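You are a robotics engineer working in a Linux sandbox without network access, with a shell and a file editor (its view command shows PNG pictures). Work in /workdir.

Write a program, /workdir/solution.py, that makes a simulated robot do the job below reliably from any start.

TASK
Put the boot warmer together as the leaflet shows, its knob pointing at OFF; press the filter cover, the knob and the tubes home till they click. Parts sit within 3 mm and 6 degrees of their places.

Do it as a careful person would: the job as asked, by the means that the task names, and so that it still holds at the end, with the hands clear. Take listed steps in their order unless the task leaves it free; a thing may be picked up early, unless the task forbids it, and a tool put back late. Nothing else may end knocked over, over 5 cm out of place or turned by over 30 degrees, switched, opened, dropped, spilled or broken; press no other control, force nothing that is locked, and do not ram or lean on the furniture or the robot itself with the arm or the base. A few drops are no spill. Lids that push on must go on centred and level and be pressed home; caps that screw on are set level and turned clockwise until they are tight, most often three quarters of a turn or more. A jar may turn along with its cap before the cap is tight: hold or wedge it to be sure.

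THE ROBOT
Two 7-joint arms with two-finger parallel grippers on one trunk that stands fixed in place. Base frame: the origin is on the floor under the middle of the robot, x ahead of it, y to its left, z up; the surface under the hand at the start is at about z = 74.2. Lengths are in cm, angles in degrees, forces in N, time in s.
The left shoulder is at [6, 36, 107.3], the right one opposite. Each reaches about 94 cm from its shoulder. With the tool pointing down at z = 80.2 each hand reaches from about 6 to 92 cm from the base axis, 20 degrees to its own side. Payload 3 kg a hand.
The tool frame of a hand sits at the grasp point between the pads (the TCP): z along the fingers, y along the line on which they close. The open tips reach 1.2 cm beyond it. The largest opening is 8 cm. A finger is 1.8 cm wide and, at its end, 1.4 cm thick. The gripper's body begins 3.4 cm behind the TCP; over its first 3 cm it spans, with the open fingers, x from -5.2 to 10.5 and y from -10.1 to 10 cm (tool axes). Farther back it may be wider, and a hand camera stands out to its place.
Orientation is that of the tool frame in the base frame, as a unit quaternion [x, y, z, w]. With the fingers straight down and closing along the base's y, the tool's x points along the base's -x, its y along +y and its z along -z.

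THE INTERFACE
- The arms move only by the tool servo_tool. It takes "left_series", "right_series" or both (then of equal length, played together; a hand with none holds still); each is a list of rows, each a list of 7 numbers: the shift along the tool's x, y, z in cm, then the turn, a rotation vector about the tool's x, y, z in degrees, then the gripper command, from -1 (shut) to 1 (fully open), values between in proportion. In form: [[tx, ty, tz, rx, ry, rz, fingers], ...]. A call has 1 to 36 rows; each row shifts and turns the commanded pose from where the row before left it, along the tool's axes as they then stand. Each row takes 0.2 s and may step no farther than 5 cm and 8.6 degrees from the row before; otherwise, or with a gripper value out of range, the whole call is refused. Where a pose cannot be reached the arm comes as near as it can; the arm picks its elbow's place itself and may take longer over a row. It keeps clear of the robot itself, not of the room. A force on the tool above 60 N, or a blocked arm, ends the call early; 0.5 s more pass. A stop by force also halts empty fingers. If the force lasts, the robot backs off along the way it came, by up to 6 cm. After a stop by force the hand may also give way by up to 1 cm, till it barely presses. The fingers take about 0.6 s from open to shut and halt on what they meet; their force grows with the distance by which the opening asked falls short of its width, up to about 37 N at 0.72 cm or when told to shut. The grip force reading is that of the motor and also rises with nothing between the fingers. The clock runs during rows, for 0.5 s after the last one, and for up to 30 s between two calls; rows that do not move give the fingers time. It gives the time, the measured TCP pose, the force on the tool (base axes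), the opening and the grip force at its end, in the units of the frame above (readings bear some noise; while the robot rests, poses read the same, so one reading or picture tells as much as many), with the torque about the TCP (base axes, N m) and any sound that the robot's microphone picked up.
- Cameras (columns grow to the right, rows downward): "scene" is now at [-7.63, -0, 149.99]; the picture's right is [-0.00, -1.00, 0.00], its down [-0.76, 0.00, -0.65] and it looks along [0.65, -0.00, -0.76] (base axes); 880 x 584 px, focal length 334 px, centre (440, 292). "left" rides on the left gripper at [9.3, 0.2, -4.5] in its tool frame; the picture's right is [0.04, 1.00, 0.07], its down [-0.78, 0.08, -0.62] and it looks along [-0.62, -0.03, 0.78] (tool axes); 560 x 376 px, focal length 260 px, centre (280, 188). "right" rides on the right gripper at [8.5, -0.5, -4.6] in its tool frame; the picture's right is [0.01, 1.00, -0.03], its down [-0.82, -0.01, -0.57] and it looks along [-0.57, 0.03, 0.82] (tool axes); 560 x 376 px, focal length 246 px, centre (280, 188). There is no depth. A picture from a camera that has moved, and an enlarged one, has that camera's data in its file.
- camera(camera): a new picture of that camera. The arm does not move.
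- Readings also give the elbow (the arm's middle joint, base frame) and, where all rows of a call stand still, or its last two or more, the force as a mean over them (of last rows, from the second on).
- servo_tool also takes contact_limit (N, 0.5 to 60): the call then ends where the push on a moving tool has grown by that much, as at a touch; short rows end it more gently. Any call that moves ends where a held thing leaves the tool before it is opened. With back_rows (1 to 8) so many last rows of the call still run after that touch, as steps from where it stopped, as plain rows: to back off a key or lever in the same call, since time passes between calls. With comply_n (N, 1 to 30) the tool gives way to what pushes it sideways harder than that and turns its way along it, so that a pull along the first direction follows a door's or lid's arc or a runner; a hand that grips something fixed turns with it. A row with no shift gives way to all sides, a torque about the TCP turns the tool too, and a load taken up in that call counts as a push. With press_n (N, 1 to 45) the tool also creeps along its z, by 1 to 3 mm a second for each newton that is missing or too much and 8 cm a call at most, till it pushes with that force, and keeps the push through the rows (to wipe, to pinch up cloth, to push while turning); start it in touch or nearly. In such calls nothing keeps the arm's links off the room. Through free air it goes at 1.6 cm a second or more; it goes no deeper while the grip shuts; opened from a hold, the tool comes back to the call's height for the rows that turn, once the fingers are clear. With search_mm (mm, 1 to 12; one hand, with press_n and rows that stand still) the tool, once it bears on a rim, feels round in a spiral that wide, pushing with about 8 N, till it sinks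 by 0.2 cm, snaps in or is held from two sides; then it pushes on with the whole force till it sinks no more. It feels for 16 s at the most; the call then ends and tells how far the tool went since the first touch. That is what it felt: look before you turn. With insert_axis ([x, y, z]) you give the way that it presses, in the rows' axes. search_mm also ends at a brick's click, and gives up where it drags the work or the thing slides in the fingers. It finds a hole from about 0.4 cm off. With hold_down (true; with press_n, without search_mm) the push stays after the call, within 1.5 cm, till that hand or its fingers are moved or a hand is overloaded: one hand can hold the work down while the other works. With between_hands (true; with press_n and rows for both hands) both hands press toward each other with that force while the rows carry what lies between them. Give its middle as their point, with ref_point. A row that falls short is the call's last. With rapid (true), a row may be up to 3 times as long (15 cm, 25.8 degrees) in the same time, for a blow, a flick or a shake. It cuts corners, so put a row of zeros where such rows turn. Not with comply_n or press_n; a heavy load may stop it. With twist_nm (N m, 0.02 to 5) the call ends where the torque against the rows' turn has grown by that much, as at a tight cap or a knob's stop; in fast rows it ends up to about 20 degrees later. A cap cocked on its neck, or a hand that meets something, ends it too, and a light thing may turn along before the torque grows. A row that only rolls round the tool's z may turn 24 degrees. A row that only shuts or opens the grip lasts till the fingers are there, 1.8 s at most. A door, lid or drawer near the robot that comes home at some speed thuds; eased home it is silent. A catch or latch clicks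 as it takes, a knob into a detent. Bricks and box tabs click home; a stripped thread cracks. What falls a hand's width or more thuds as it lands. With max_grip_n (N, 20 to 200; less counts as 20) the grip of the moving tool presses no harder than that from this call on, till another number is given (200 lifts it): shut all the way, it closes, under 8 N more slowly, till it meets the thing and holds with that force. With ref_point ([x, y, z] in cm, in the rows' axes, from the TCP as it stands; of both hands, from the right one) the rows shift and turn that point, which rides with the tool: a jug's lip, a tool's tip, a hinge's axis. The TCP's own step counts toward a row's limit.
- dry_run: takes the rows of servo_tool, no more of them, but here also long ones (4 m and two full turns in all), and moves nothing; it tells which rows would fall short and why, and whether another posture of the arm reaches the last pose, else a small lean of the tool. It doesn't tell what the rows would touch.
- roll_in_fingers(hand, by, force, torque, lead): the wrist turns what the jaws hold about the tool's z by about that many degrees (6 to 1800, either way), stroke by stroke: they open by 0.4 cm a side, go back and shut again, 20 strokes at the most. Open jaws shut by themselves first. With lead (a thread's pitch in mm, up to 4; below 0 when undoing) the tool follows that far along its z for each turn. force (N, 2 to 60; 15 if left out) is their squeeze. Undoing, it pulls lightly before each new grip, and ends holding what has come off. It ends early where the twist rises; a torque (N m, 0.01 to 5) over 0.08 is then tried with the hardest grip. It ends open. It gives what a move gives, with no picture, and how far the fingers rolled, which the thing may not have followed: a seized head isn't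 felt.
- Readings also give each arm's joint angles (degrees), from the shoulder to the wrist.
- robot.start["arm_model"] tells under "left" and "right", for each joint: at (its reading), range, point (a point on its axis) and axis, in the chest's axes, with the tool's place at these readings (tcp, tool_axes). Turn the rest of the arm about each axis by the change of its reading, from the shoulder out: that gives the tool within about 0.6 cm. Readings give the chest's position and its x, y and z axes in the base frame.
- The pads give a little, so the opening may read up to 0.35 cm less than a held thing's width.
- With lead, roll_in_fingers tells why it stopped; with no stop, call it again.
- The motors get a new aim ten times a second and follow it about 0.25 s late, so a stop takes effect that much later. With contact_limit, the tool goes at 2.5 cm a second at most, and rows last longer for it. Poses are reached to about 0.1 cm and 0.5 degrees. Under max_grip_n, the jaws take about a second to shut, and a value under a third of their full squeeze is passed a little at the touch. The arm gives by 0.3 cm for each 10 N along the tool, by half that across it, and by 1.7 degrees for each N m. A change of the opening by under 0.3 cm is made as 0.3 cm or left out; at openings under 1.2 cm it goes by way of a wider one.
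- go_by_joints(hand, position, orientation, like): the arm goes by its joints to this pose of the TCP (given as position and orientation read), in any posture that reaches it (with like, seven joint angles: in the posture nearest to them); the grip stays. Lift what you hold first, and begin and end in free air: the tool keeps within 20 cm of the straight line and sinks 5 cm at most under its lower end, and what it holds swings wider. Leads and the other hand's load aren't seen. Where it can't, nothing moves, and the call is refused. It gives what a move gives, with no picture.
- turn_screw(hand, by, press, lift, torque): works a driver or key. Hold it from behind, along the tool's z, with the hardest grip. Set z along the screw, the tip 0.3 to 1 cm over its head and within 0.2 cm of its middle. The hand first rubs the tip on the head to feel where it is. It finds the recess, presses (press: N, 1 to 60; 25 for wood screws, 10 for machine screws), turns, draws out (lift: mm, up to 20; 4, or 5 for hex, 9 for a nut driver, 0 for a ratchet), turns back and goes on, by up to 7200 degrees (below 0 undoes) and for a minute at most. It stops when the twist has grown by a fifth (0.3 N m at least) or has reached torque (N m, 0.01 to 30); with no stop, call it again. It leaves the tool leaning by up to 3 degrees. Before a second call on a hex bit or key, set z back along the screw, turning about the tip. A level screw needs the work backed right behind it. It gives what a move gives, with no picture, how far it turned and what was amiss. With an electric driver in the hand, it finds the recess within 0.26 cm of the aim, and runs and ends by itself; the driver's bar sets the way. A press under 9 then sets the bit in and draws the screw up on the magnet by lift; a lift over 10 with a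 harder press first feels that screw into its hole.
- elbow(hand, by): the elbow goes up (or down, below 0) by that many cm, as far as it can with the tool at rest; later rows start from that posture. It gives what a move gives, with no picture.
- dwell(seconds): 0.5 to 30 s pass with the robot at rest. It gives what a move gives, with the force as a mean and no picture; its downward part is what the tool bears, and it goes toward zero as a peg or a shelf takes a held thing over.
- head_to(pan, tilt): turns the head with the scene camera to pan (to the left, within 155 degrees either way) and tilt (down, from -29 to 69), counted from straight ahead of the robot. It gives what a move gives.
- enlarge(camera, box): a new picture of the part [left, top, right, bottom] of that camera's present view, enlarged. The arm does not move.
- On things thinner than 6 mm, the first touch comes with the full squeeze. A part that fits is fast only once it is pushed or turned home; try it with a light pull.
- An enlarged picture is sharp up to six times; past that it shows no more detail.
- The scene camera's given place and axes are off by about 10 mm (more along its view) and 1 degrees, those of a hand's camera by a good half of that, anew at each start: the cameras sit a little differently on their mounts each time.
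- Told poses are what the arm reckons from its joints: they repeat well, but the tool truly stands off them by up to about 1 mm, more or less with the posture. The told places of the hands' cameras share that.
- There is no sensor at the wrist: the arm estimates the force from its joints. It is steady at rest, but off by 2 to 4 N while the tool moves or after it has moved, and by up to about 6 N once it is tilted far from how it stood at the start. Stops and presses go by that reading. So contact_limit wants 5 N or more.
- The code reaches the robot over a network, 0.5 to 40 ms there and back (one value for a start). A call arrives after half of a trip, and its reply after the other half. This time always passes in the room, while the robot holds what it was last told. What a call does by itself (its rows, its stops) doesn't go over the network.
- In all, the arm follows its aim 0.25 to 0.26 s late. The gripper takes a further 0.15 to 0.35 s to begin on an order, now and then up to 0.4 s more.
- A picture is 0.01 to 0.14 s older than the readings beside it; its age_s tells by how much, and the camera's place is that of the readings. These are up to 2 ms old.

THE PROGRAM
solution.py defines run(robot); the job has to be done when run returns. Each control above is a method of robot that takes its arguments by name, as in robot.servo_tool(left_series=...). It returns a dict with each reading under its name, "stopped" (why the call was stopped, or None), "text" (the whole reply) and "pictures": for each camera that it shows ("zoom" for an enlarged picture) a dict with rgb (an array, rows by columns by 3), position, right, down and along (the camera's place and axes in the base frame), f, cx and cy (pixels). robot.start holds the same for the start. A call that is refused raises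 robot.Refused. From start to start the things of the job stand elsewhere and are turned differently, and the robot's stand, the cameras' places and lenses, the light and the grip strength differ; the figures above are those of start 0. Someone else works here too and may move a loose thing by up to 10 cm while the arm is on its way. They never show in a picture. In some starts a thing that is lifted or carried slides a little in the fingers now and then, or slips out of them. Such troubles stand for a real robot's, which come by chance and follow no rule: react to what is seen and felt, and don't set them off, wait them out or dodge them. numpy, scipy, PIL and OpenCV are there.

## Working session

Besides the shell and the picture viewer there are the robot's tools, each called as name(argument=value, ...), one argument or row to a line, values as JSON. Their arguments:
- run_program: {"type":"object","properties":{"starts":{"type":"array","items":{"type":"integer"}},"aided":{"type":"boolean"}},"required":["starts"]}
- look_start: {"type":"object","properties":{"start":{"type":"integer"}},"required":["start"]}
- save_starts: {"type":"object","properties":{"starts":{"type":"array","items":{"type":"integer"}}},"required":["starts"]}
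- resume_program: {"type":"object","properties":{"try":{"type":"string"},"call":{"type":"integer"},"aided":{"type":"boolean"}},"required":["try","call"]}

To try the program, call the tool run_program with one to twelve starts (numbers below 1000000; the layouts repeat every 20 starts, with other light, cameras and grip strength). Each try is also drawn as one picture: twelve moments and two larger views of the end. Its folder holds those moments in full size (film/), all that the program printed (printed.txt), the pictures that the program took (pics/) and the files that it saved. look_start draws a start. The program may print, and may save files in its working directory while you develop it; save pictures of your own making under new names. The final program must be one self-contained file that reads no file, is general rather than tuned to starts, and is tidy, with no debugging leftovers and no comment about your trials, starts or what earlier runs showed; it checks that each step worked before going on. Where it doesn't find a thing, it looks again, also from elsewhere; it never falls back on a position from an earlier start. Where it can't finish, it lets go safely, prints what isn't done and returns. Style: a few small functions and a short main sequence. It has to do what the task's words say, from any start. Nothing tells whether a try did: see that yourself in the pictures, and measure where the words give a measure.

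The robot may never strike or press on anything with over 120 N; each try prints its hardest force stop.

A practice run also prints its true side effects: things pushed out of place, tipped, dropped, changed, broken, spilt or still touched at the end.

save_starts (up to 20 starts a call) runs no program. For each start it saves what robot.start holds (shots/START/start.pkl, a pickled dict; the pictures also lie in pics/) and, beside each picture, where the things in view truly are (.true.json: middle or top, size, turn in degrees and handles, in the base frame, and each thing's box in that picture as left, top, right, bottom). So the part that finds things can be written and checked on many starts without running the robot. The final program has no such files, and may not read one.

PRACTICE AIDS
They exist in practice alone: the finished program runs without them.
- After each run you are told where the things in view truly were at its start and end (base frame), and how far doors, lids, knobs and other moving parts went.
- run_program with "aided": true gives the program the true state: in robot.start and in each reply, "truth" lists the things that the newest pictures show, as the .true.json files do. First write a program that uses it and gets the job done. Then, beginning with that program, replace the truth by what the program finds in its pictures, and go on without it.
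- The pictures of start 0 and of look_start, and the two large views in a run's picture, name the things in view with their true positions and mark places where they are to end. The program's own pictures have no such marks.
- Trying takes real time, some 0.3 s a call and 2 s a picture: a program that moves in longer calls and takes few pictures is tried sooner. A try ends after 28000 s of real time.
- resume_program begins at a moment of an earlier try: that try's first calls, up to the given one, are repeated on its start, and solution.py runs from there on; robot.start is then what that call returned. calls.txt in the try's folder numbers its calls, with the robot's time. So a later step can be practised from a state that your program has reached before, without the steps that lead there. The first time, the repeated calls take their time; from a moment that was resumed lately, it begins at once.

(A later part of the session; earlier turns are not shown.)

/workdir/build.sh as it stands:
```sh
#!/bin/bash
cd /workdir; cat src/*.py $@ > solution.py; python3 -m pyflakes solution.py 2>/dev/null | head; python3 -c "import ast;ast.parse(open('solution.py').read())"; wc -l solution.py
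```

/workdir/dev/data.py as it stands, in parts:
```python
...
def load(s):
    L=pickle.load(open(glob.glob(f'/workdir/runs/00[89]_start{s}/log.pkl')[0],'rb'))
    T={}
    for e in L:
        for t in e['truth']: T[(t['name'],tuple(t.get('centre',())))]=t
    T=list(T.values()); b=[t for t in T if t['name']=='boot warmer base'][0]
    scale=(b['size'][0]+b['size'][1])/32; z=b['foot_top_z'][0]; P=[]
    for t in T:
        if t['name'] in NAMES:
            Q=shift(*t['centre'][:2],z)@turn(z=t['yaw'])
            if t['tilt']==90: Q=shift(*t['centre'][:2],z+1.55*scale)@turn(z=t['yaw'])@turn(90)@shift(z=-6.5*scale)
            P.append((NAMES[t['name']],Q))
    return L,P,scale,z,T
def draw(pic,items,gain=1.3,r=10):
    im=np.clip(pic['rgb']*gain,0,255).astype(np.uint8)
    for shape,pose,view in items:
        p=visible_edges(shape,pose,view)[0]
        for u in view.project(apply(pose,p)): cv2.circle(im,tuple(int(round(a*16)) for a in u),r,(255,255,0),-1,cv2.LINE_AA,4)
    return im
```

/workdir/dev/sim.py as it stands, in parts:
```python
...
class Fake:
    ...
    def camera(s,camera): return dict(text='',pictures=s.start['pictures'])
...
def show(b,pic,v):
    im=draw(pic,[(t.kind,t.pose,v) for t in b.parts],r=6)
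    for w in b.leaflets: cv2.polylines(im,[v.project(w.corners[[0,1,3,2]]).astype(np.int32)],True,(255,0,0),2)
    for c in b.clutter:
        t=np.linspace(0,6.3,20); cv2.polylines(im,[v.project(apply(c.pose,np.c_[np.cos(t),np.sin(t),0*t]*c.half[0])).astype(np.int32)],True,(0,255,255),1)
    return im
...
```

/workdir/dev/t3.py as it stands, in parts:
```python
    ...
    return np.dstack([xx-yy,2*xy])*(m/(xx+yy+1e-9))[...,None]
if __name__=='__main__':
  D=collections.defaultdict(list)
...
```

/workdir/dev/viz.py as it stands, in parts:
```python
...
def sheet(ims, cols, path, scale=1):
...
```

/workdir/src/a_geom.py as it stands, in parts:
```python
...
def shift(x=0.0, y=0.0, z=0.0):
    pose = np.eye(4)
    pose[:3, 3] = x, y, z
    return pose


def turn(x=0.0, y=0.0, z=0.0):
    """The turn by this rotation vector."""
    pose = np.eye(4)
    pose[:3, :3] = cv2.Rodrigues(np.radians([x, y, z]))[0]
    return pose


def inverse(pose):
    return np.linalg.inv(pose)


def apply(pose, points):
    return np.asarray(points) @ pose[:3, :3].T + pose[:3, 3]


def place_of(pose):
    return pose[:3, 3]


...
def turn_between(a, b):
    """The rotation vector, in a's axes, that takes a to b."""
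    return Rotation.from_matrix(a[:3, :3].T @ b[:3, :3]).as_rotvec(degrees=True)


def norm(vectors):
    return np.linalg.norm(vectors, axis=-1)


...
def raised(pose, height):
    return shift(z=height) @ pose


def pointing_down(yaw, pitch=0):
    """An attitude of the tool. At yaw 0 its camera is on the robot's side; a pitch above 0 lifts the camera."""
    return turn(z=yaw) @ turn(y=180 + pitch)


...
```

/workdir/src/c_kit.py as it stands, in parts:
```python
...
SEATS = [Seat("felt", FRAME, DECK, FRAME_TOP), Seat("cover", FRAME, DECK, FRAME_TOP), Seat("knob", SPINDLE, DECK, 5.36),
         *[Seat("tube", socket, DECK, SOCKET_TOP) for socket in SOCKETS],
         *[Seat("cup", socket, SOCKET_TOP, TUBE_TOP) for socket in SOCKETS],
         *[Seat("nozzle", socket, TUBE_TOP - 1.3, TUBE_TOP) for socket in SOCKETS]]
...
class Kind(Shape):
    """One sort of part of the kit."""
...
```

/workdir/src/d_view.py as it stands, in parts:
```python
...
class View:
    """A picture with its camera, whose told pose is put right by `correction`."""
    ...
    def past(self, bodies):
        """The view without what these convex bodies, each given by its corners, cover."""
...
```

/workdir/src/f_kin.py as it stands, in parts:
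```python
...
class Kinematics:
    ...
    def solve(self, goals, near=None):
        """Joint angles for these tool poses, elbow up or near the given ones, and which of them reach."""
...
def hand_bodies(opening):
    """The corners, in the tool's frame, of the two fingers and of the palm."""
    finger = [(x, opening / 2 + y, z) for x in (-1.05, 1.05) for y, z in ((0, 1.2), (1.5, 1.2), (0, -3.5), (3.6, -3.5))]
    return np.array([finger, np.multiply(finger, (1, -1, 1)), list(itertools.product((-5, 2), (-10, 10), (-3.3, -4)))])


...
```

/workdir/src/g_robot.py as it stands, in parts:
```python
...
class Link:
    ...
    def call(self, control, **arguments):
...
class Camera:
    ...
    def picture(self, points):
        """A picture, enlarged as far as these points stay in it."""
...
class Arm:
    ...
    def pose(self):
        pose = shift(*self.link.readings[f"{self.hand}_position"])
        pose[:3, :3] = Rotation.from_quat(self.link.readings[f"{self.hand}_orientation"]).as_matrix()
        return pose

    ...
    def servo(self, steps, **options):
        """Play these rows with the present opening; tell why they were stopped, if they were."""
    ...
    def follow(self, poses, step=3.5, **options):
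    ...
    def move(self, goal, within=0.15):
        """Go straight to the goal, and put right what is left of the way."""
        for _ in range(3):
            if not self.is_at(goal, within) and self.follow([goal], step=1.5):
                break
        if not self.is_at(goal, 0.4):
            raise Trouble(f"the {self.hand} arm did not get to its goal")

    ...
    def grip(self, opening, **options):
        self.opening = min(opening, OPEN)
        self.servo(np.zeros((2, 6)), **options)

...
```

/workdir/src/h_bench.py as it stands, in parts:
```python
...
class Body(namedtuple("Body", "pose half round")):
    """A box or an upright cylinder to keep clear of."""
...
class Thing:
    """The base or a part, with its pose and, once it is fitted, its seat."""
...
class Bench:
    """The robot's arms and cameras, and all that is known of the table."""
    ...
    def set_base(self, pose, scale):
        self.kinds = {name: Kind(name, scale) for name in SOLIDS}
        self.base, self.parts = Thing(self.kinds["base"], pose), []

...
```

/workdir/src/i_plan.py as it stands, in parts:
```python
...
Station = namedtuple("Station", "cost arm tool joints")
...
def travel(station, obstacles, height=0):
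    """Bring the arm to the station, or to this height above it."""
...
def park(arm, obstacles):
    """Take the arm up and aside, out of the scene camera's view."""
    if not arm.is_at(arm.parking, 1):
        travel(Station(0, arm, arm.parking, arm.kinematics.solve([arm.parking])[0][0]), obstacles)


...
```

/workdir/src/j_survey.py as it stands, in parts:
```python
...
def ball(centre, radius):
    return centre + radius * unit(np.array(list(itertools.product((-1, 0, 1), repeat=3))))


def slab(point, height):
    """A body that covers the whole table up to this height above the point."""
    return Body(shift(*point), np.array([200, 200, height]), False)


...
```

```bash
cd /workdir && grep -v above runs/011_start1/printed.txt | cut -c1-210 | head -110
```

```text
[20] ! go_by_joints l {} None [] pos [36.01, 52.01, 114.27] F [0.1, 0.9, 0.5] w 8.01
[34] ! go_by_joints r {} None [] pos [36.06, -51.98, 114.34] F [-1.2, 1.8, 2.7] w 8.01
[35] calibrate None scale 1.117 [ 56.83 -14.44  77.21] err [0.03 0.06 0.01] tilt 0.0/0 yaw 0.2 [(1.122, [73.6, 80.8])] table 73.63
[36] look_round missing [] bad [] clutter 8
[40] ! servo_tool r {'press_n': 8} stopped in row 1 (right hand): the force on the tool passed its limit at 60 N (the readings are from after the stop); the commanded pose is now the measured one [] pos [57.05,
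[42] calibrate 78.7 scale 1.117 [ 56.83 -14.44  77.25] err [0.03 0.06 0.05] tilt 0.0/0 yaw 0.2 [(1.122, [73.6, 80.8])] table 73.67
[43] look_round missing [] bad [] clutter 7
[44] look_round missing [] bad [] clutter 7
[44] PICK felt right cost 1.4 lean 15 [ 46.9  -28.83  74.54] to seat
[46]  close s0.83 moved [-0.    0.05  0.  ] err [-0.    0.02  0.04] tilt 0.0/0 yaw 0.4
[52]  hold s0.39 w 3.15 slid [-0.22  0.01 -0.37] [ 0.05 -1.16 -0.03] err [ 0.25  0.09 -0.01] tilt 1.4/20 yaw -0.3
[52]  seat s0.71 (array([0.01, 0.02, 0.05]), array([ 0.05,  0.08, -0.03]))
[56]  lowered [-0.03 -0.01  0.18]
[59]  seat s0.70 (array([0.  , 0.01, 0.03]), array([0.26, 0.05, 0.04]))
[59]  inspect s0.70  True err [ 0.05 -1.06 -0.44] tilt 0.0/157 yaw 0.2
[61] look_round missing [] bad ['felt err [ 0.05 -1.06 -0.44] tilt 0.0/157 yaw 0.2'] clutter 7
[61] PICK cover right cost 3.3 lean 15 [ 57.91 -28.33  74.77] to seat
[63]  close s0.97 moved [ 0.01 -0.04  0.  ] err [ 0.02 -0.07  0.07] tilt 0.0/0 yaw -0.4
[69]  hold s0.90 w 6.75 slid [ 0.01  0.08 -0.08] [ 0.21 -1.32  0.13] err [0.   0.12 0.16] tilt 1.0/0 yaw -0.1
[69]  seat s0.66 (array([-0.02,  0.26,  0.16]), array([-0.  ,  0.06,  0.11]))
[74] ! servo_tool r {'press_n': 10, 'search_mm': 4} None [] pos [52.08, -17.34, 80.62] F [-6.9, 0.4, 7.4] w 6.72
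[75] ! servo_tool r {'press_n': 20} None ['heard: snap'] pos [52.05, -17.35, 80.49] F [-5.5, -2.0, 19.6] w 6.72
[75]  lowered [-0.01  0.01 -0.06]
[80]  seat s0.72 (array([ 0.  ,  0.45, -0.18]), array([ 0.46,  0.24, -0.71]))
[80]  inspect s0.94 clicked True err [ 0.05 -0.16 -0.  ] tilt 0.0/0 yaw 0.2
[83] PICK knob left cost 3.0 lean 15 [ 32.14 -11.82  74.53] to seat
[86] ! go_by_joints l {} None [] pos [32.16, -11.8, 81.94] F [-0.1, 0.7, 0.6] w 4.41
[87]  close s0.76 moved [-0.1   0.01  0.  ] err [ 0.03 -0.01  0.03] tilt 0.0/0 yaw 0.3
[93]  hold s0.89 w 2.66 slid [ 0.01 -0.04  0.  ] [ 0.04 -0.43 -0.07] err [-0.03  0.01  0.04] tilt 0.2/0 yaw 0.3
[93]  seat s0.84 (array([-0.03, -0.08,  0.01]), array([ 0.08,  0.12, -0.06]))
[98]  lowered [-0.03 -0.04  0.12]
[104] ! servo_tool l {'press_n': 30} None ['heard: snap'] pos [61.28, -18.73, 81.66] F [-3.3, 4.6, 31.3] w 1.26
[108]  seat s0.82 (array([-0.03, -0.06, -0.02]), array([ 0.11, -0.07,  0.15]))
[108]  inspect s0.87 clicked True err [0.12 0.13 0.05] tilt 0.0/0 yaw 0.3
[111] PICK tube right cost 5.9 lean 45 [ 39.99 -38.09  75.41] to seat
[113]  close s0.59 moved [-0.16 -0.03  0.  ] err [ 0.02 -0.12  0.01] tilt 90.0/90
[119]  hold s0.90 w 3.43 slid [-0.13  0.07  0.02] [ 0.47  0.43 -0.47] err [-0.03  0.07  0.25] tilt 179.4/179
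[119]  seat s0.00 (array([0., 0., 0.]), array([0., 0., 0.]))
[124]  lowered [ 0.01 -0.12  0.3 ]
[130] ! servo_tool r {'press_n': 30} None ['heard: snap'] pos [63.47, -11.61, 94.46] F [-2.9, -0.3, 28.9] w 2.06
[134]  seat s0.78 (array([-0.02, -0.04,  0.13]), array([ 0.11, -0.02, -0.07]))
[134]  inspect s0.82 clicked True err [ 0.06  0.04 -0.04] tilt 0.0/180
[136] PICK tube left cost 6.2 lean 30 [47.47  6.38 75.41] to seat
[138]  close s0.64 moved [ 0.04 -0.01  0.  ] err [ 0.01 -0.03  0.01] tilt 90.0/90
[144]  hold s0.92 w 3.43 slid [0.05 0.08 0.1 ] [-0.14  0.28  0.24] err [ 0.01 -0.06  0.01] tilt 0.2/0
[144]  seat s0.00 (array([0., 0., 0.]), array([0., 0., 0.]))
[149]  lowered [-0.02 -0.11  0.07]
[155] ! servo_tool l {'press_n': 30} None ['heard: snap'] pos [51.66, -10.25, 94.48] F [-4.0, 4.2, 31.0] w 2.06
[159]  seat s0.78 (array([-0.08, -0.02,  0.06]), array([-0.05,  0.05,  0.12]))
[159]  inspect s0.91 clicked True err [ 0.06  0.06 -0.04] tilt 0.0/0
[161] ! go_by_joints l {} None [] pos [36.02, 52.04, 114.27] F [0.0, 0.7, -0.4] w 8.01
[162] PICK cup left cost 1.5 lean 15 [38.23 -9.28 74.49] to seat
[165] ! go_by_joints l {} None [] pos [38.27, -9.3, 81.93] F [0.1, 0.5, -0.9] w 7.21
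[166]  close s0.92 moved [-0.1   0.01  0.  ] err [-0.07  0.03  0.09] tilt 0.0/0
[172]  hold s0.81 w 5.42 slid [-0.02 -0.03  0.03] [-0.03 -0.32 -0.  ] err [-0.01  0.05  0.07] tilt 0.1/0
[172]  seat s0.72 (array([-0.14, -0.11,  0.06]), array([-0.2 ,  0.19, -0.01]))
[176]  lowered [-0.03 -0.04 -0.07]
[180]  seat s0.79 (array([-0.07, -0.03, -0.08]), array([ 0.13, -0.12, -0.08]))
[180]  inspect s0.92  True err [0.06 0.06 0.04] tilt 0.0/0
[183] ! go_by_joints l {} None [] pos [36.01, 51.96, 114.24] F [-0.6, 1.2, 0.8] w 8.01
[184] PICK cup right cost 1.7 lean 15 [51.46 18.   74.49] to seat
[187]  close s0.86 moved [-0.01  0.14  0.  ] err [-0.05  0.14  0.09] tilt 0.0/0
[193]  hold s0.90 w 5.42 slid [-0.08 -0.02  0.  ] [ 0.05  0.11 -0.01] err [-0.04  0.17  0.13] tilt 0.2/0
[193]  seat s0.85 (array([-0.13,  0.06, -0.04]), array([-0.04,  0.13, -0.08]))
[196]  lowered [ 0.03  0.01 -0.02]
[200]  seat s0.78 (array([-0.11,  0.02,  0.38]), array([ 0.05, -0.  ,  0.05]))
[200]  inspect s0.90  True err [0.06 0.04 0.04] tilt 0.0/0
[202] PICK nozzle left cost 0.1 lean 0 [66.98  4.51 77.12] to seat
[205]  close s0.87 moved [-0.03  0.1   0.  ] err [-0.15  0.11  0.02] tilt 0.0/0
[211]  hold s0.70 w 4.13 slid [ 0.34  0.03 -0.28] [ 0.01 -5.79 -0.  ] err [0.09 0.57 0.26] tilt 5.9/0
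[211]  seat s0.85 (array([-0.11, -0.04, -0.01]), array([ 0.13, -0.04,  0.32]))
[213]  hold s0.79 w 4.13 slid [0.01 0.05 0.01] [ 0.04 -0.52  0.  ] err [0.08 0.5  0.26] tilt 0.5/6
[213]  seat s0.89 (array([-0.12, -0.08, -0.08]), array([ 0.1 , -0.08, -0.21]))
[218] ! servo_tool l {'press_n': 10, 'search_mm': 4} None [] pos [51.64, -10.1, 96.76] F [-1.1, 6.8, 9.9] w 4.13
[219]  lowered [0.45 0.96 0.52]
[224]  seat s0.39 (array([ 0.09,  0.01, -0.09]), array([ 0.  , -0.01, -0.1 ]))
[224]  inspect s0.95  False err [0.09 0.13 0.01] tilt 3.0/0
Setback: the nozzle does not sit right.
[227] look_round missing [] bad ['felt err [ 0.1  -0.71  0.06] tilt 0.0/180 yaw -0.1', 'cover err [ 0.1  -0.71 -0.  ] tilt 0.0/0 yaw -0.1', 'knob err [ 0.12 -0.61  0.05] tilt 0.0/0 yaw -0.1', 'tube err [ 0.08 -
[227] PICK nozzle right cost 0.0 lean 0 [51.79 -9.27 95.21] to seat
[229]  close s0.98 moved [-0.04 -0.11  0.04] err [0.05 0.03 0.04] tilt 0.8/0
[235]  hold s0.78 w 4.09 slid [0.2  0.05 0.1 ] [ 0.18 -3.5   0.01] err [-0.09 -0.02 -0.07] tilt 3.8/1
[235]  seat s0.35 (array([-0.19,  0.06,  0.48]), array([ 0.03,  0.05, -0.15]))
[237]  hold s0.78 w 4.09 slid [ 0.04 -0.04 -0.08] [ 0.17 -1.44  0.03] err [-0.12 -0.13  0.02] tilt 1.3/5
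[237]  seat s0.32 False
Setback: the base is not where it was seen.
[240] look_round missing [] bad ['felt err [ 0.1  -0.72  0.06] tilt 0.0/180 yaw -0.0', 'cover err [ 0.1  -0.72 -0.  ] tilt 0.0/0 yaw -0.0', 'knob err [ 0.12 -0.61  0.05] tilt 0.0/0 yaw -0.0', 'tube err [ 0.07 -
[244] PICK nozzle right cost 0.1 lean 0 [ 57.41 -34.3   77.13] to seat
[246]  close s0.84 moved [-0.16 -0.05  0.  ] err [-0.05  0.05  0.03] tilt 0.3/0
[252]  hold s0.80 w 4.17 slid [0.1  0.1  0.28] [ 0.   -9.46  0.  ] err [-0.1  -0.09 -0.27] tilt 9.3/0
[252]  seat s0.31 False
Setback: the base is not where it was seen.
[253] ! servo_tool r {} stopped in row 14 (right hand): the held thing left the tool; the commanded pose is now the measured one ['heard: thud'] pos [55.97, -36.8, 111.03] F [-2.6, 1.1, 1.0] w 0.0
[253] look_round missing ['nozzle'] bad ['felt err [ 0.1  -0.72  0.06] tilt 0.0/180 yaw -0.0', 'cover err [ 0.1  -0.72 -0.  ] tilt 0.0/0 yaw -0.0', 'knob err [ 0.12 -0.61  0.05] tilt 0.0/0 yaw -0.0', 'tube err 
Setback: the nozzle slipped out of the fingers.
[253] PICK nozzle left cost 2.3 lean 30 [ 30.9  -32.64  77.12] to seat
[254] ! servo_tool r {} None ['heard: thud, thud'] pos [35.97, -51.99, 114.35] F [-0.9, 0.3, 1.6] w 0.0
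[257] ! go_by_joints l {} None [] pos [30.92, -32.65, 85.18] F [1.1, 0.5, -1.9] w 5.81
[258]  close s0.64 moved [-0.05  0.08  0.  ] err [0.05 0.03 0.02] tilt 0.0/0
[264]  hold s0.83 w 3.95 slid [ 0.14  0.01 -0.07] [ 0.06 -4.46 -0.03] err [ 0.07  0.22 -0.06] tilt 4.6/0
[264]  seat s0.89 (array([-0.1 ,  0.63, -0.18]), array([-0.  , -0.1 ,  0.01]))
[266]  hold s0.79 w 3.95 slid [-0.01  0.   -0.01] [ 0.08 -0.99 -0.04] err [0.1  0.24 0.04] tilt 1.0/4
[266]  seat s0.89 (array([-0.12,  0.62, -0.18]), array([ 0.03, -0.05,  0.  ]))
[271]  lowered [0.04 0.05 0.31]
[276]  seat s0.66 (array([-0.08,  0.81, -0.09]), array([-0.07, -0.09,  0.04]))
[276]  inspect s0.76  True err [ 0.06 -0.7   0.01] tilt 0.0/0
[279] ! go_by_joints l {} None [] pos [36.04, 52.02, 114.33] F [0.1, 0.4, 1.4] w 8.01
[280] look_round missing ['nozzle'] bad ['felt err [ 0.1  -0.72  0.06] tilt 0.0/180 yaw -0.0', 'cover err [ 0.1  -0.72 -0.  ] tilt 0.0/0 yaw -0.0', 'knob err [ 0.12 -0.61  0.05] tilt 0.0/0 yaw -0.0', 'tube err 
[296] look_round missing ['nozzle'] bad ['felt err [ 0.1  -0.73  0.06] tilt 0.0/180 yaw -0.0', 'cover err [ 0.1  -0.73 -0.  ] tilt 0.0/0 yaw -0.0', 'knob err [ 0.12 -0.62  0.05] tilt 0.0/0 yaw -0.0', 'tube err 
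[313] look_round missing ['nozzle'] bad ['felt err [ 0.1  -0.73  0.06] tilt 0.0/180 yaw -0.0', 'cover err [ 0.1  -0.73 -0.  ] tilt 0.0/0 yaw -0.0', 'knob err [ 0.12 -0.62  0.05] tilt 0.0/0 yaw -0.0', 'tube err 
```

```bash
cd /workdir && sed -n '37,41p;45,59p;70,76p;203,224p' runs/011_start1/mycalls.txt | sed 's/; the commanded pose is now the measured one//; s/(the readings are from after the stop)//' | cut -c1-260; cat > dev/lg.py <<'E'
from sim import *
np.set_printoptions(precision=2,suppress=True,linewidth=200)
def log(run):
    d=glob.glob(f'/workdir/runs/{run}')[0] if 'start' in run else glob.glob(f'/workdir/runs/{run}_*')[0]
    L=pickle.load(open(d+'/log.pkl','rb'))
    for e in L: e['run']=os.path.basename(d)
    return L
def pic_of(e): return dict(e['pic'],rgb=cv2.imdecode(e['pic']['rgb'],1))
def view_of(e):
    v=View(pic_of(e),e['cor'],e['tone'])
    return v.past(apply(e['tool'],hand_bodies(e['width']))) if e['cam']!='scene' else v
_B={}
def bench_at(e):
    if 'b' not in _B: _B['b']=Bench(Fake(0))
    b=copy.copy(_B['b']); b.set_base(e['base'],e['scale']); b.parts=[Thing(b.kinds[n],p,None if s is None else SEATS[s]) for n,p,s in e['parts']]
    b.leaflets=[Body(*x) for x in e['leaflets']]; b.clutter=[Body(*x) for x in e['clutter']]; return b
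def drawn(e,things=None,r=7):
    im=draw(pic_of(e),[(Kind(n,e['scale']),p,view_of(e)) for n,p in (e['things'] if things is None else things)],r=r)
    im=cv2.resize(im,(560,376),interpolation=cv2.INTER_AREA) if e['cam']!='scene' else im
    cv2.putText(im,f"{e['run']} {e['n']} {e['tag']}",(5,18),0,.55,(0,255,0),2); return im
if __name__=='__main__':
    ims=[]
    for a in sys.argv[1:]:
        run,ns=a.split(':'); L=log(run); ims+=[drawn(e) for n in ns.split(',') for e in L if str(e['n'])==n]
    sheet(ims,3 if ims[0].shape[1]<600 else 2,'/tmp/v.png')
E
cd dev; python3 lg.py 011:46,52,59,213,237,252
```

```text
[37] t=121.3 servo_tool r {} None [] pos [57.13, -13.37, 86.92] F [-2.0, 1.2, 0.4] w 1.29
[38] t=122.7 servo_tool r {} None [] pos [57.0, -13.3, 81.08] F [-1.3, -0.8, 0.7] w 1.29
[39] t=125.6 servo_tool r {'contact_limit': 6} stopped in row 12 (right hand): the force on the tool changed by as much as was asked; the commanded pose now lies on the row's line, as far along as the tool got [] pos [57.05, -13.34, 79.9] F [-0.4, 2.1, -0.2] w
[40] t=126.2 servo_tool r {'press_n': 8} stopped in row 1 (right hand): the force on the tool passed its limit at 60 N  [] pos [57.05, -13.34, 79.9] F [0.5, 3.0, 0.0] w 1.29stops so far: 1, the hardest at 60 N | stopped in row 1 (right hand): the force on the 
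[41] t=127.8 servo_tool r {} None [] pos [56.9, -13.31, 86.86] F [-0.3, 0.0, -0.1] w 1.29stops so far: 1, the hardest at 60 N
[45] t=151.1 servo_tool r {} None [] pos [47.03, -28.73, 82.5] F [-0.5, 2.5, 1.4] w 5.08stops so far: 1, the hardest at 60 N
[46] t=None enlarge right
[47] t=152.1 servo_tool r {} None [] pos [46.91, -28.84, 81.41] F [-1.7, 0.9, 1.2] w 5.08stops so far: 1, the hardest at 60 N
[48] t=154.8 servo_tool r {'contact_limit': 8} None [] pos [46.89, -28.8, 75.89] F [-0.2, 1.8, 0.3] w 5.08stops so far: 1, the hardest at 60 N
[49] t=156.7 servo_tool r {} None [] pos [46.89, -28.81, 75.89] F [-0.3, 1.9, 0.2] w 3.15stops so far: 1, the hardest at 60 N
[50] t=158.3 servo_tool r {} None [] pos [46.92, -28.79, 82.38] F [-1.3, 0.3, 0.9] w 3.15stops so far: 1, the hardest at 60 N
[51] t=161.6 servo_tool r {} None [] pos [51.91, -17.5, 86.24] F [-2.5, 0.0, -1.6] w 3.15stops so far: 1, the hardest at 60 N
[52] t=None enlarge right
[53] t=162.9 servo_tool r {} None [] pos [51.79, -17.58, 82.73] F [-1.6, 0.7, 1.1] w 3.15stops so far: 1, the hardest at 60 N
[54] t=163.6 servo_tool r {} None [] pos [51.8, -17.45, 82.71] F [-1.7, 0.8, 1.0] w 3.15stops so far: 1, the hardest at 60 N
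[55] t=164.3 servo_tool r {} None [] pos [51.76, -17.57, 82.71] F [-0.9, 1.2, 1.1] w 3.15stops so far: 1, the hardest at 60 N
[56] t=166.9 servo_tool r {'contact_limit': 6} stopped in row 9 (right hand): the held thing left the tool [] pos [51.72, -17.54, 80.85] F [-0.5, 2.2, -0.6] w 1.75stops so far: 1, the hardest at 60 N | stopped in row 9 (right hand): the held thing left the too
[57] t=168.2 servo_tool r {} None [] pos [51.69, -17.57, 86.1] F [-0.6, 1.6, -0.8] w 1.75stops so far: 1, the hardest at 60 N
[58] t=169.9 servo_tool r {} None [] pos [51.69, -17.57, 86.09] F [-0.6, 1.5, -0.8] w 7.98stops so far: 1, the hardest at 60 N
[59] t=None enlarge right
[70] t=196.9 servo_tool r {} None [] pos [52.07, -17.32, 82.54] F [-1.6, 0.9, 0.9] w 6.75stops so far: 1, the hardest at 60 N
[71] t=197.7 servo_tool r {} None [] pos [52.0, -17.41, 82.6] F [0.0, 0.3, 0.8] w 6.75stops so far: 1, the hardest at 60 N
[72] t=198.4 servo_tool r {} None [] pos [52.05, -17.29, 82.57] F [-0.6, -0.9, 0.1] w 6.75stops so far: 1, the hardest at 60 N
[73] t=200.7 servo_tool r {'contact_limit': 6} stopped in row 9 (right hand): the force on the tool changed by as much as was asked; the commanded pose now lies on the row's line, as far along as the tool got [] pos [52.04, -17.42, 81.05] F [0.6, 0.5, 1.0] w 6
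[74] t=217.8 servo_tool r {'press_n': 10, 'search_mm': 4} None [] pos [52.08, -17.34, 80.62] F [-6.9, 0.4, 7.4] w 6.72the right tool went since the first touch: [0.01, 0.1, -0.38] | stops so far: 1, the hardest at 60 N
[75] t=220.7 servo_tool r {'press_n': 20} None ['heard: snap'] pos [52.05, -17.35, 80.49] F [-5.5, -2.0, 19.6] w 6.72stops so far: 1, the hardest at 60 N
[76] t=222.4 servo_tool r {} None [] pos [52.05, -17.35, 80.49] F [-1.3, -0.1, 0.1] w 7.42stops so far: 1, the hardest at 60 N
[203] t=508.1 servo_tool l {} None [] pos [66.76, 4.51, 84.72] F [0.0, 0.7, 1.5] w 5.77stops so far: 1, the hardest at 60 N
[204] t=508.8 servo_tool l {} None [] pos [66.74, 4.52, 84.73] F [-0.5, 1.2, 1.4] w 5.77stops so far: 1, the hardest at 60 N
[205] t=None enlarge left
[206] t=509.7 servo_tool l {} None [] pos [66.96, 4.59, 83.86] F [0.1, 1.0, -0.8] w 5.77stops so far: 1, the hardest at 60 N
[207] t=512.5 servo_tool l {'contact_limit': 8} None [] pos [67.0, 4.62, 78.41] F [0.8, 0.8, 0.9] w 5.77stops so far: 1, the hardest at 60 N
[208] t=514.7 servo_tool l {} None [] pos [67.01, 4.62, 78.42] F [0.8, 0.8, 0.6] w 4.13stops so far: 1, the hardest at 60 N
[209] t=516.2 servo_tool l {} None [] pos [66.9, 4.62, 84.79] F [-0.9, 1.9, 0.8] w 4.13stops so far: 1, the hardest at 60 N
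[210] t=521.1 servo_tool l {} None [] pos [51.46, -10.1, 102.48] F [0.2, 0.2, -0.5] w 4.13stops so far: 1, the hardest at 60 N
[211] t=None enlarge left
[212] t=522.0 servo_tool l {} None [] pos [51.38, -10.48, 102.14] F [0.1, 1.9, -0.6] w 4.13stops so far: 1, the hardest at 60 N
[213] t=None enlarge left
[214] t=523.3 servo_tool l {} None [] pos [51.2, -10.64, 98.93] F [-0.1, 1.3, 0.3] w 4.13stops so far: 1, the hardest at 60 N
[215] t=524.0 servo_tool l {} None [] pos [51.28, -10.66, 98.82] F [0.5, -0.2, 0.5] w 4.13stops so far: 1, the hardest at 60 N
[216] t=524.7 servo_tool l {} None [] pos [51.22, -10.6, 98.81] F [1.0, -0.1, 1.1] w 4.13stops so far: 1, the hardest at 60 N
[217] t=526.3 servo_tool l {'contact_limit': 6} stopped in row 5 (left hand): the force on the tool changed by as much as was asked; the commanded pose now lies on the row's line, as far along as the tool got [] pos [51.27, -10.66, 98.06] F [0.0, -0.6, -1.2] w
[218] t=544.6 servo_tool l {'press_n': 10, 'search_mm': 4} None [] pos [51.64, -10.1, 96.76] F [-1.1, 6.8, 9.9] w 4.13the left tool went since the first touch: [0.32, 0.41, -0.1] | stops so far: 1, the hardest at 60 N
[219] t=547.5 servo_tool l {'press_n': 10} None [] pos [51.69, -9.66, 96.62] F [0.5, 4.2, 9.1] w 4.13stops so far: 1, the hardest at 60 N
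[220] t=549.1 servo_tool l {} None [] pos [51.67, -9.65, 96.62] F [0.2, 0.7, 0.2] w 4.83stops so far: 1, the hardest at 60 N
[221] t=550.4 servo_tool l {} None [] pos [51.7, -9.6, 102.03] F [1.1, 0.5, 0.2] w 4.83stops so far: 1, the hardest at 60 N
[222] t=551.1 servo_tool l {} None [] pos [51.65, -9.67, 102.56] F [-0.3, -0.7, -1.0] w 4.83stops so far: 1, the hardest at 60 N
[223] t=552.6 servo_tool l {} None [] pos [51.65, -9.67, 102.58] F [-0.2, -0.7, -1.1] w 8.01stops so far: 1, the hardest at 60 N
[224] t=None enlarge left
```

View /tmp/v.png

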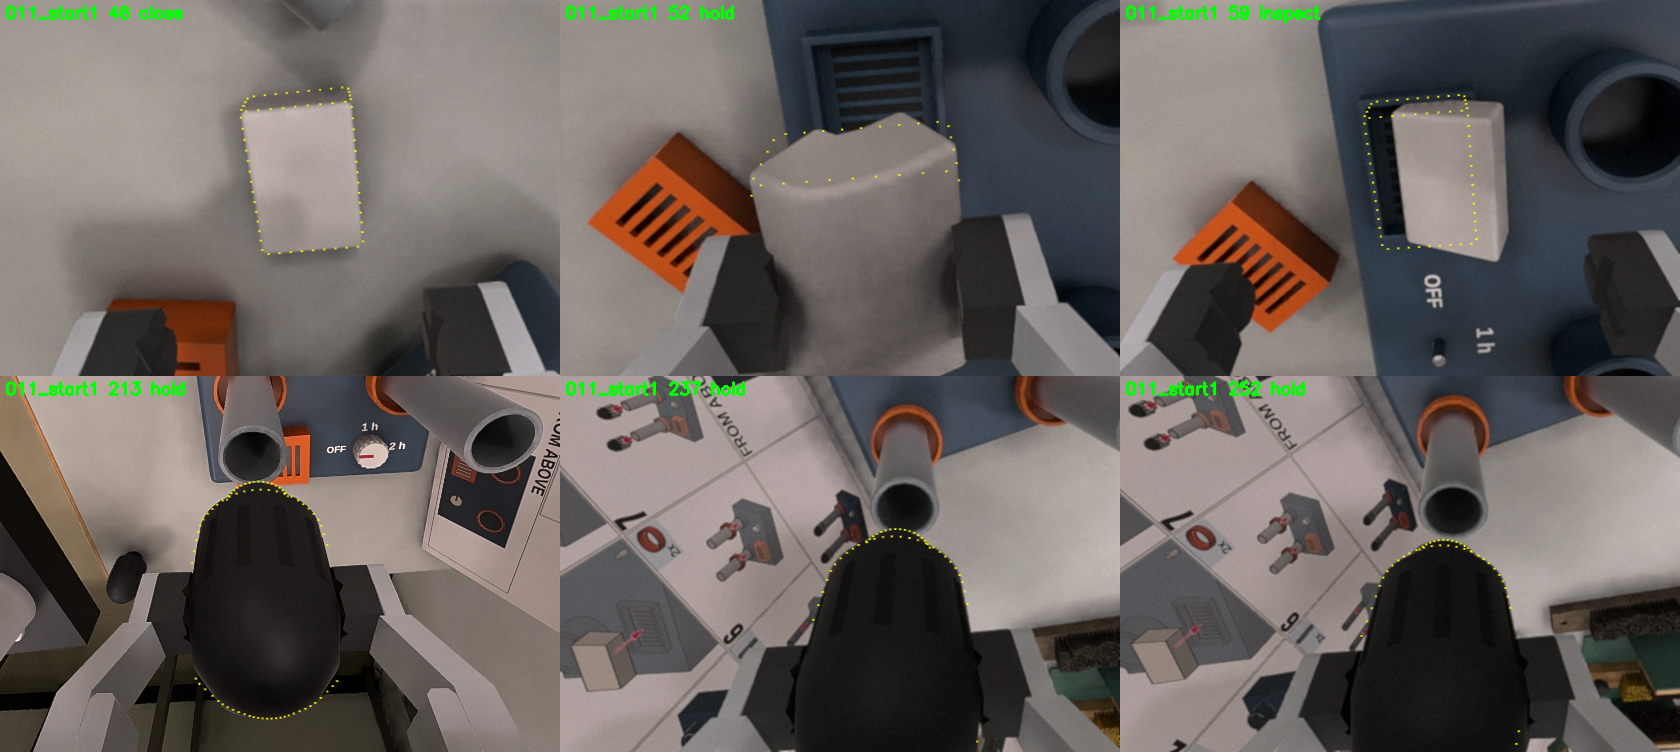

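```bash
cd /workdir && cat > dev/e6.py <<'E'


def run(robot):
    import pickle
    np.set_printoptions(precision=2, suppress=True, linewidth=200)
    b = Bench(robot); L, R = b.arms; pics = []
    obs = [slab(np.array([60, 0, 73.6]), 10)]
    def go(arm, goal): travel(Station(0, arm, goal, arm.kinematics.solve([goal])[0][0]), obs)
    park(L, obs)
    for tgt, yaw, pitch in (((52, -17, 90), 80, 0), ((62, -10, 92), -30, -45)):
        g = shift(*tgt) @ pointing_down(yaw, pitch)
        go(R, raised(g, 4)); R.follow([g], step=1.5); e = lambda: np.r_[place_of(R.pose) - place_of(g), turn_between(g, R.pose)]
        print('arrive', e())
        for k in range(2): R.servo(np.zeros((2, 6))); print('zero', e())
        b.link.call('dwell', seconds=2); print('dwell', e())
        for k in range(3):
            R.follow([g]); print('corr', e()); b.link.call('dwell', seconds=1); print('  dwell', e())
        for k in range(3):
            R.servo([np.r_[-0.25 * R.pose[2, :3], 0, 0, 0]] * 2, contact_limit=6); print('down', e())
    g = shift(30.8, -32.6, 73.6 + 4.3) @ pointing_down(0)
    go(R, raised(g, 8)); R.move(g); R.grip(0); print(R.width); R.move(raised(g, 12))
    for yaw in (0, 90):
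        h = shift(50, -10, 100) @ pointing_down(yaw); go(R, h); print(R.width)
        cam = shift(50, 8, 99.2); cam[:3, :3] = np.array([[-1, 0, 0], [0, 0, -1], [0, -1, 0]]).T
        cam = cam @ turn(z=180)
        go(L, cam @ inverse(L.camera.mount))
        pics.append((L.camera.picture(ball(np.array([50, -10, 99.2]), 4.5)), R.pose, b.link.readings['truth'], R.camera.picture(ball(np.array([50, -10, 99.2]), 9))))
        L.move(shift(0, 12, 0) @ L.pose)
    pickle.dump(pics, open('log.pkl', 'wb'))
E
./build.sh dev/e6.py
```

```text
1712 solution.py
```

run_program(
  starts=[1],
  aided=true,
)

```text
start 1: the program ran to its end; ended at 105 s after 52 calls; force stops 0; side effects: none; picture: runs/012_start1/film.png
truly, at the start (base frame, cm): boot warmer base middle [56.8, -14.5, 77.2], turned -7.0 degrees; felt filter middle [46.9, -28.8, 74.5], turned 38.0 degrees; drip cup middle [38.2, -9.3, 74.4], turned 163.0 degrees; nozzle middle [67.1, 4.5, 77.1], turned 177.0 degrees; drip cup middle [51.5, 18.0, 74.4], turned -166.0 degrees; nozzle middle [30.8, -32.6, 77.1], turned -36.0 degrees; filter cover middle [57.9, -28.3, 74.7], turned -148.0 degrees; timer knob middle [32.0, -11.8, 74.5], turned 118.0 degrees; air tube middle [47.5, 6.4, 75.4], turned -24.0 degrees; air tube middle [39.8, -38.0, 75.4], turned 84.0 degrees; worn sole brush middle [54.7, 27.4, 75.7], turned -106.0 degrees; leaflet middle [80.9, -16.3, 87.6], turned -94.0 degrees; light switch rocker middle [97.3, 4.5, 123.9], turned to 7.0 degrees (shut -7.0, open 7.0)
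truly, at the end (base frame, cm): boot warmer base middle [56.8, -14.5, 77.2], turned -7.0 degrees; felt filter middle [46.9, -28.8, 74.5], turned 38.0 degrees; drip cup middle [38.2, -9.3, 74.4], turned 163.0 degrees; nozzle middle [67.1, 4.5, 77.1], turned 177.0 degrees; drip cup middle [51.5, 18.0, 74.4], turned -166.0 degrees; filter cover middle [57.9, -28.3, 74.7], turned -148.0 degrees; timer knob middle [33.8, -11.2, 74.5], turned 126.0 degrees; air tube middle [47.5, 6.4, 75.4], turned -24.0 degrees; air tube middle [39.8, -38.0, 75.4], turned 84.0 degrees; worn sole brush middle [54.7, 27.4, 75.7], turned -106.0 degrees; leaflet middle [80.9, -16.3, 87.6], turned -94.0 degrees; thumb nut middle [63.5, 41.2, 77.0], turned -112.0 degrees; boot scraper middle [54.6, 44.7, 78.3], turned -112.0 degrees; new sole brush middle [54.6, 44.7, 76.4], turned -112.0 degrees
truly, parts that move: light switch rocker turns from -7 (shut) to 7 (open) degrees: 7 at the start, 7 to 7 on the way, 7 at the end
arrive [ 0.05 -0.03 -0.05  0.18  0.15 -0.34]
zero [ 0.06 -0.02 -0.04  0.18  0.15 -0.34]
zero [ 0.06 -0.02 -0.04  0.18  0.15 -0.34]
dwell [ 0.06 -0.02 -0.04  0.18  0.15 -0.34]
corr [ 0.06 -0.03 -0.04  0.29 -0.35  0.23]
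  dwell [ 0.06 -0.03 -0.04  0.22 -0.26  0.23]
corr [-0.05  0.13  0.09 -0.31  0.19  0.23]
  dwell [-0.04  0.12  0.07 -0.31  0.19  0.23]
corr [ 0.   -0.1  -0.02 -0.03 -0.32 -0.02]
  dwell [-0.04 -0.04 -0.05 -0.03 -0.32 -0.18]
down [-0.01 -0.03 -0.49  0.13 -0.34 -0.18]
down [-0.03 -0.02 -1.04 -0.03 -0.32 -0.18]
down [ 0.02 -0.02 -1.52  0.13 -0.34 -0.18]
arrive [ 0.06 -0.02  0.07 -0.06 -0.3   0.06]
zero [ 0.04  0.02  0.03 -0.11 -0.27 -0.07]
zero [ 0.04  0.02  0.03 -0.11 -0.27 -0.07]
dwell [ 0.04  0.02  0.03 -0.11 -0.27 -0.07]
corr [ 0.04  0.02  0.03 -0.11 -0.27 -0.07]
  dwell [ 0.04  0.02  0.03 -0.11 -0.27 -0.07]
corr [-0.13 -0.04 -0.11 -0.04  0.43  0.58]
  dwell [-0.12 -0.03 -0.1  -0.04  0.43  0.58]
corr [ 0.02  0.06  0.02 -0.01  0.18 -0.15]
  dwell [ 0.01  0.06  0.02  0.03  0.19 -0.05]
down [ 0.02  0.04 -0.49 -0.01  0.18 -0.15]
down [ 0.    0.03 -0.93 -0.01  0.18 -0.15]
down [ 0.02  0.   -1.47  0.03  0.19 -0.05]
4.2
0.0
0.0
```

```bash
cd /workdir && ls runs/012_start1/ runs/012_start1/film; tail -16 runs/012_start1/calls.txt; python3 -c "
import pickle
for p in pickle.load(open('runs/012_start1/log.pkl','rb')): print([t for t in p[2] if t['name']=='nozzle'])"
```

```text
runs/012_start1/:
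calls.txt
film
film.png
log.pkl
pics
printed.txt
solution.py

runs/012_start1/film:
00_0s.png
01_0s.png
02_11s.png
03_16s.png
04_32s.png
05_38s.png
06_55s.png
07_65s.png
08_79s.png
09_84s.png
10_100s.png
11_105s.png
37 68.9 s servo_tool
38 71.2 s servo_tool
39 78.7 s servo_tool
40 79.4 s servo_tool
41 84.5 s go_by_joints
42 92.0 s servo_tool
43 92.8 s servo_tool
44 92.8 s enlarge
45 92.8 s enlarge
46 95.1 s servo_tool
47 95.8 s servo_tool
48 100.0 s servo_tool
49 102.5 s servo_tool
50 102.5 s enlarge
51 102.5 s enlarge
52 104.9 s servo_tool
[{'name': 'nozzle', 'centre': [67.1, 4.5, 77.1], 'size': [4.3, 4.3, 7.0], 'yaw': 177.0, 'tilt': 0, 'foot_top_z': [73.6, 80.6]}, {'name': 'nozzle', 'centre': [8.9, -16.9, 6.6], 'size': [4.3, 4.3, 7.0], 'yaw': 140.0, 'tilt': 93, 'foot_top_z': [3.7, 9.6]}]
[{'name': 'nozzle', 'centre': [67.1, 4.5, 77.1], 'size': [4.3, 4.3, 7.0], 'yaw': 177.0, 'tilt': 0, 'foot_top_z': [73.6, 80.6]}, {'name': 'nozzle', 'centre': [8.9, -16.9, 6.6], 'size': [4.3, 4.3, 7.0], 'yaw': 140.0, 'tilt': 93, 'foot_top_z': [3.7, 9.6]}]
```

View /workdir/runs/012_start1/film.png

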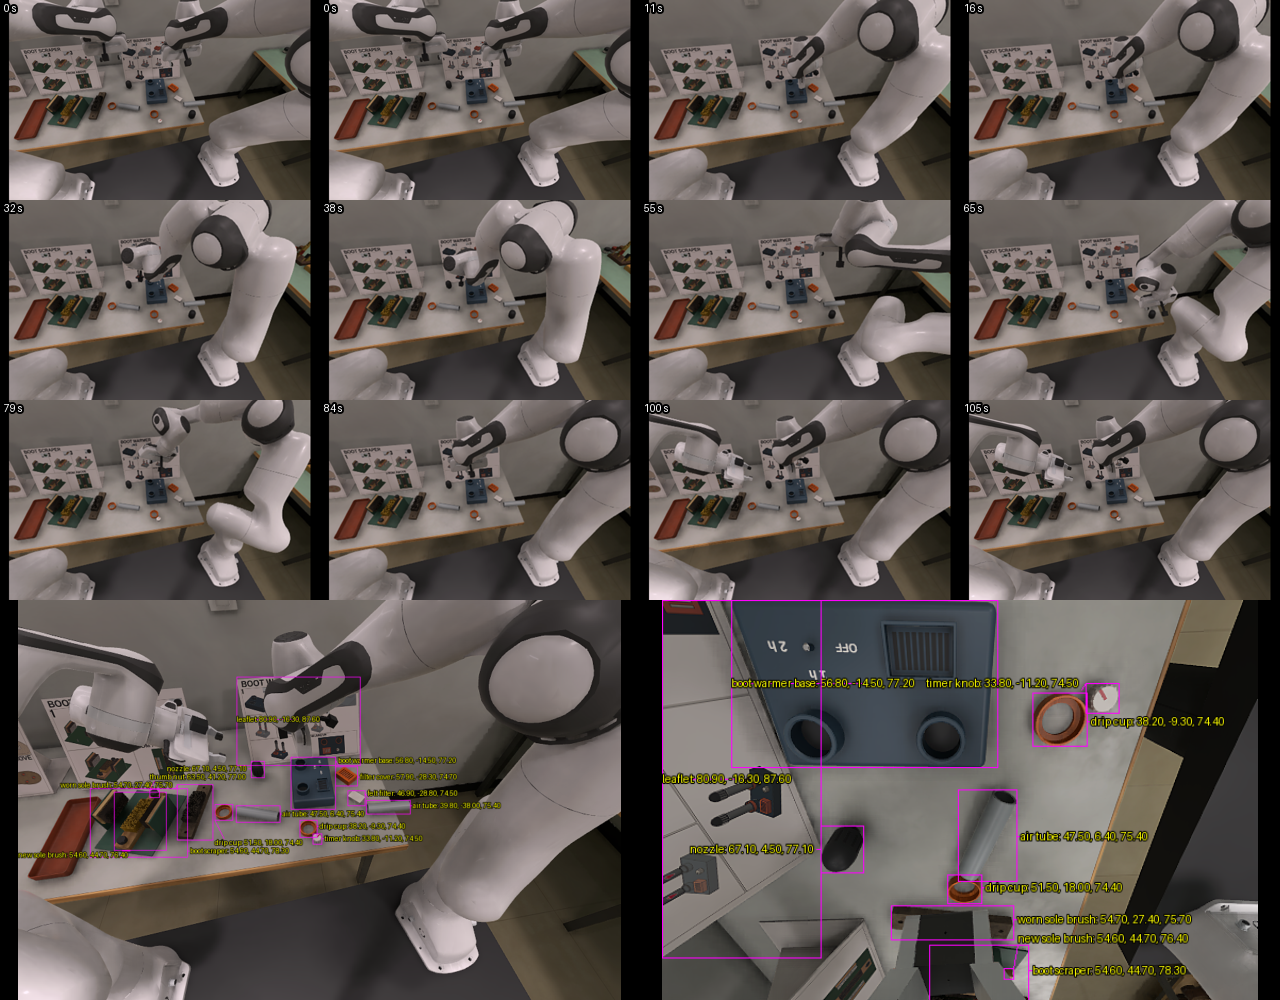

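```bash
cd /workdir && cat > dev/e7.py <<'E'


def run(robot):
    import pickle
    np.set_printoptions(precision=2, suppress=True, linewidth=200)
    b = Bench(robot); L, R = b.arms; pics = []
    obs = [slab(np.array([60, 0, 74]), 10)]
    def go(arm, goal): travel(Station(0, arm, goal, arm.kinematics.solve([goal])[0][0]), obs)
    park(L, obs); park(R, obs)
    T = [t for t in b.link.call('camera', camera='scene')['truth'] if t['name'] == 'nozzle']
    for t, force in zip(T, (200, 20)):
        arm = L if t['centre'][1] > 0 else R
        g = shift(*t['centre'][:2], t['foot_top_z'][1] - 2.5) @ pointing_down(0)
        arm.opening = 7; go(arm, raised(g, 8)); arm.move(g); arm.grip(0, max_grip_n=force); out = [force, arm.width]; g = raised(g, 5); arm.move(g)
        for k in range(5):
            st = arm.follow([raised(g, 10) @ turn(z=30), g, raised(g, 10) @ turn(z=-30), g])
            pic = arm.camera.picture(ball(place_of(g), 7)); tr = [u for u in b.link.readings['truth'] if u['name'] == 'nozzle']
            u = min(tr, key=lambda u: norm(u['centre'] - place_of(g))) if tr else None
            out.append((arm.width, u and (u['centre'] - place_of(arm.pose)).round(1).tolist(), u and u['tilt']))
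            pics.append((pic, arm.pose, u, arm.width))
            if st: out.append(st[:60]); break
        print(*out)
        arm.move(raised(g, -4.9)); arm.grip(8); park(arm, obs)
    pickle.dump(pics, open('log.pkl', 'wb'))
E
./build.sh dev/e7.py
```

```text
1707 solution.py
```

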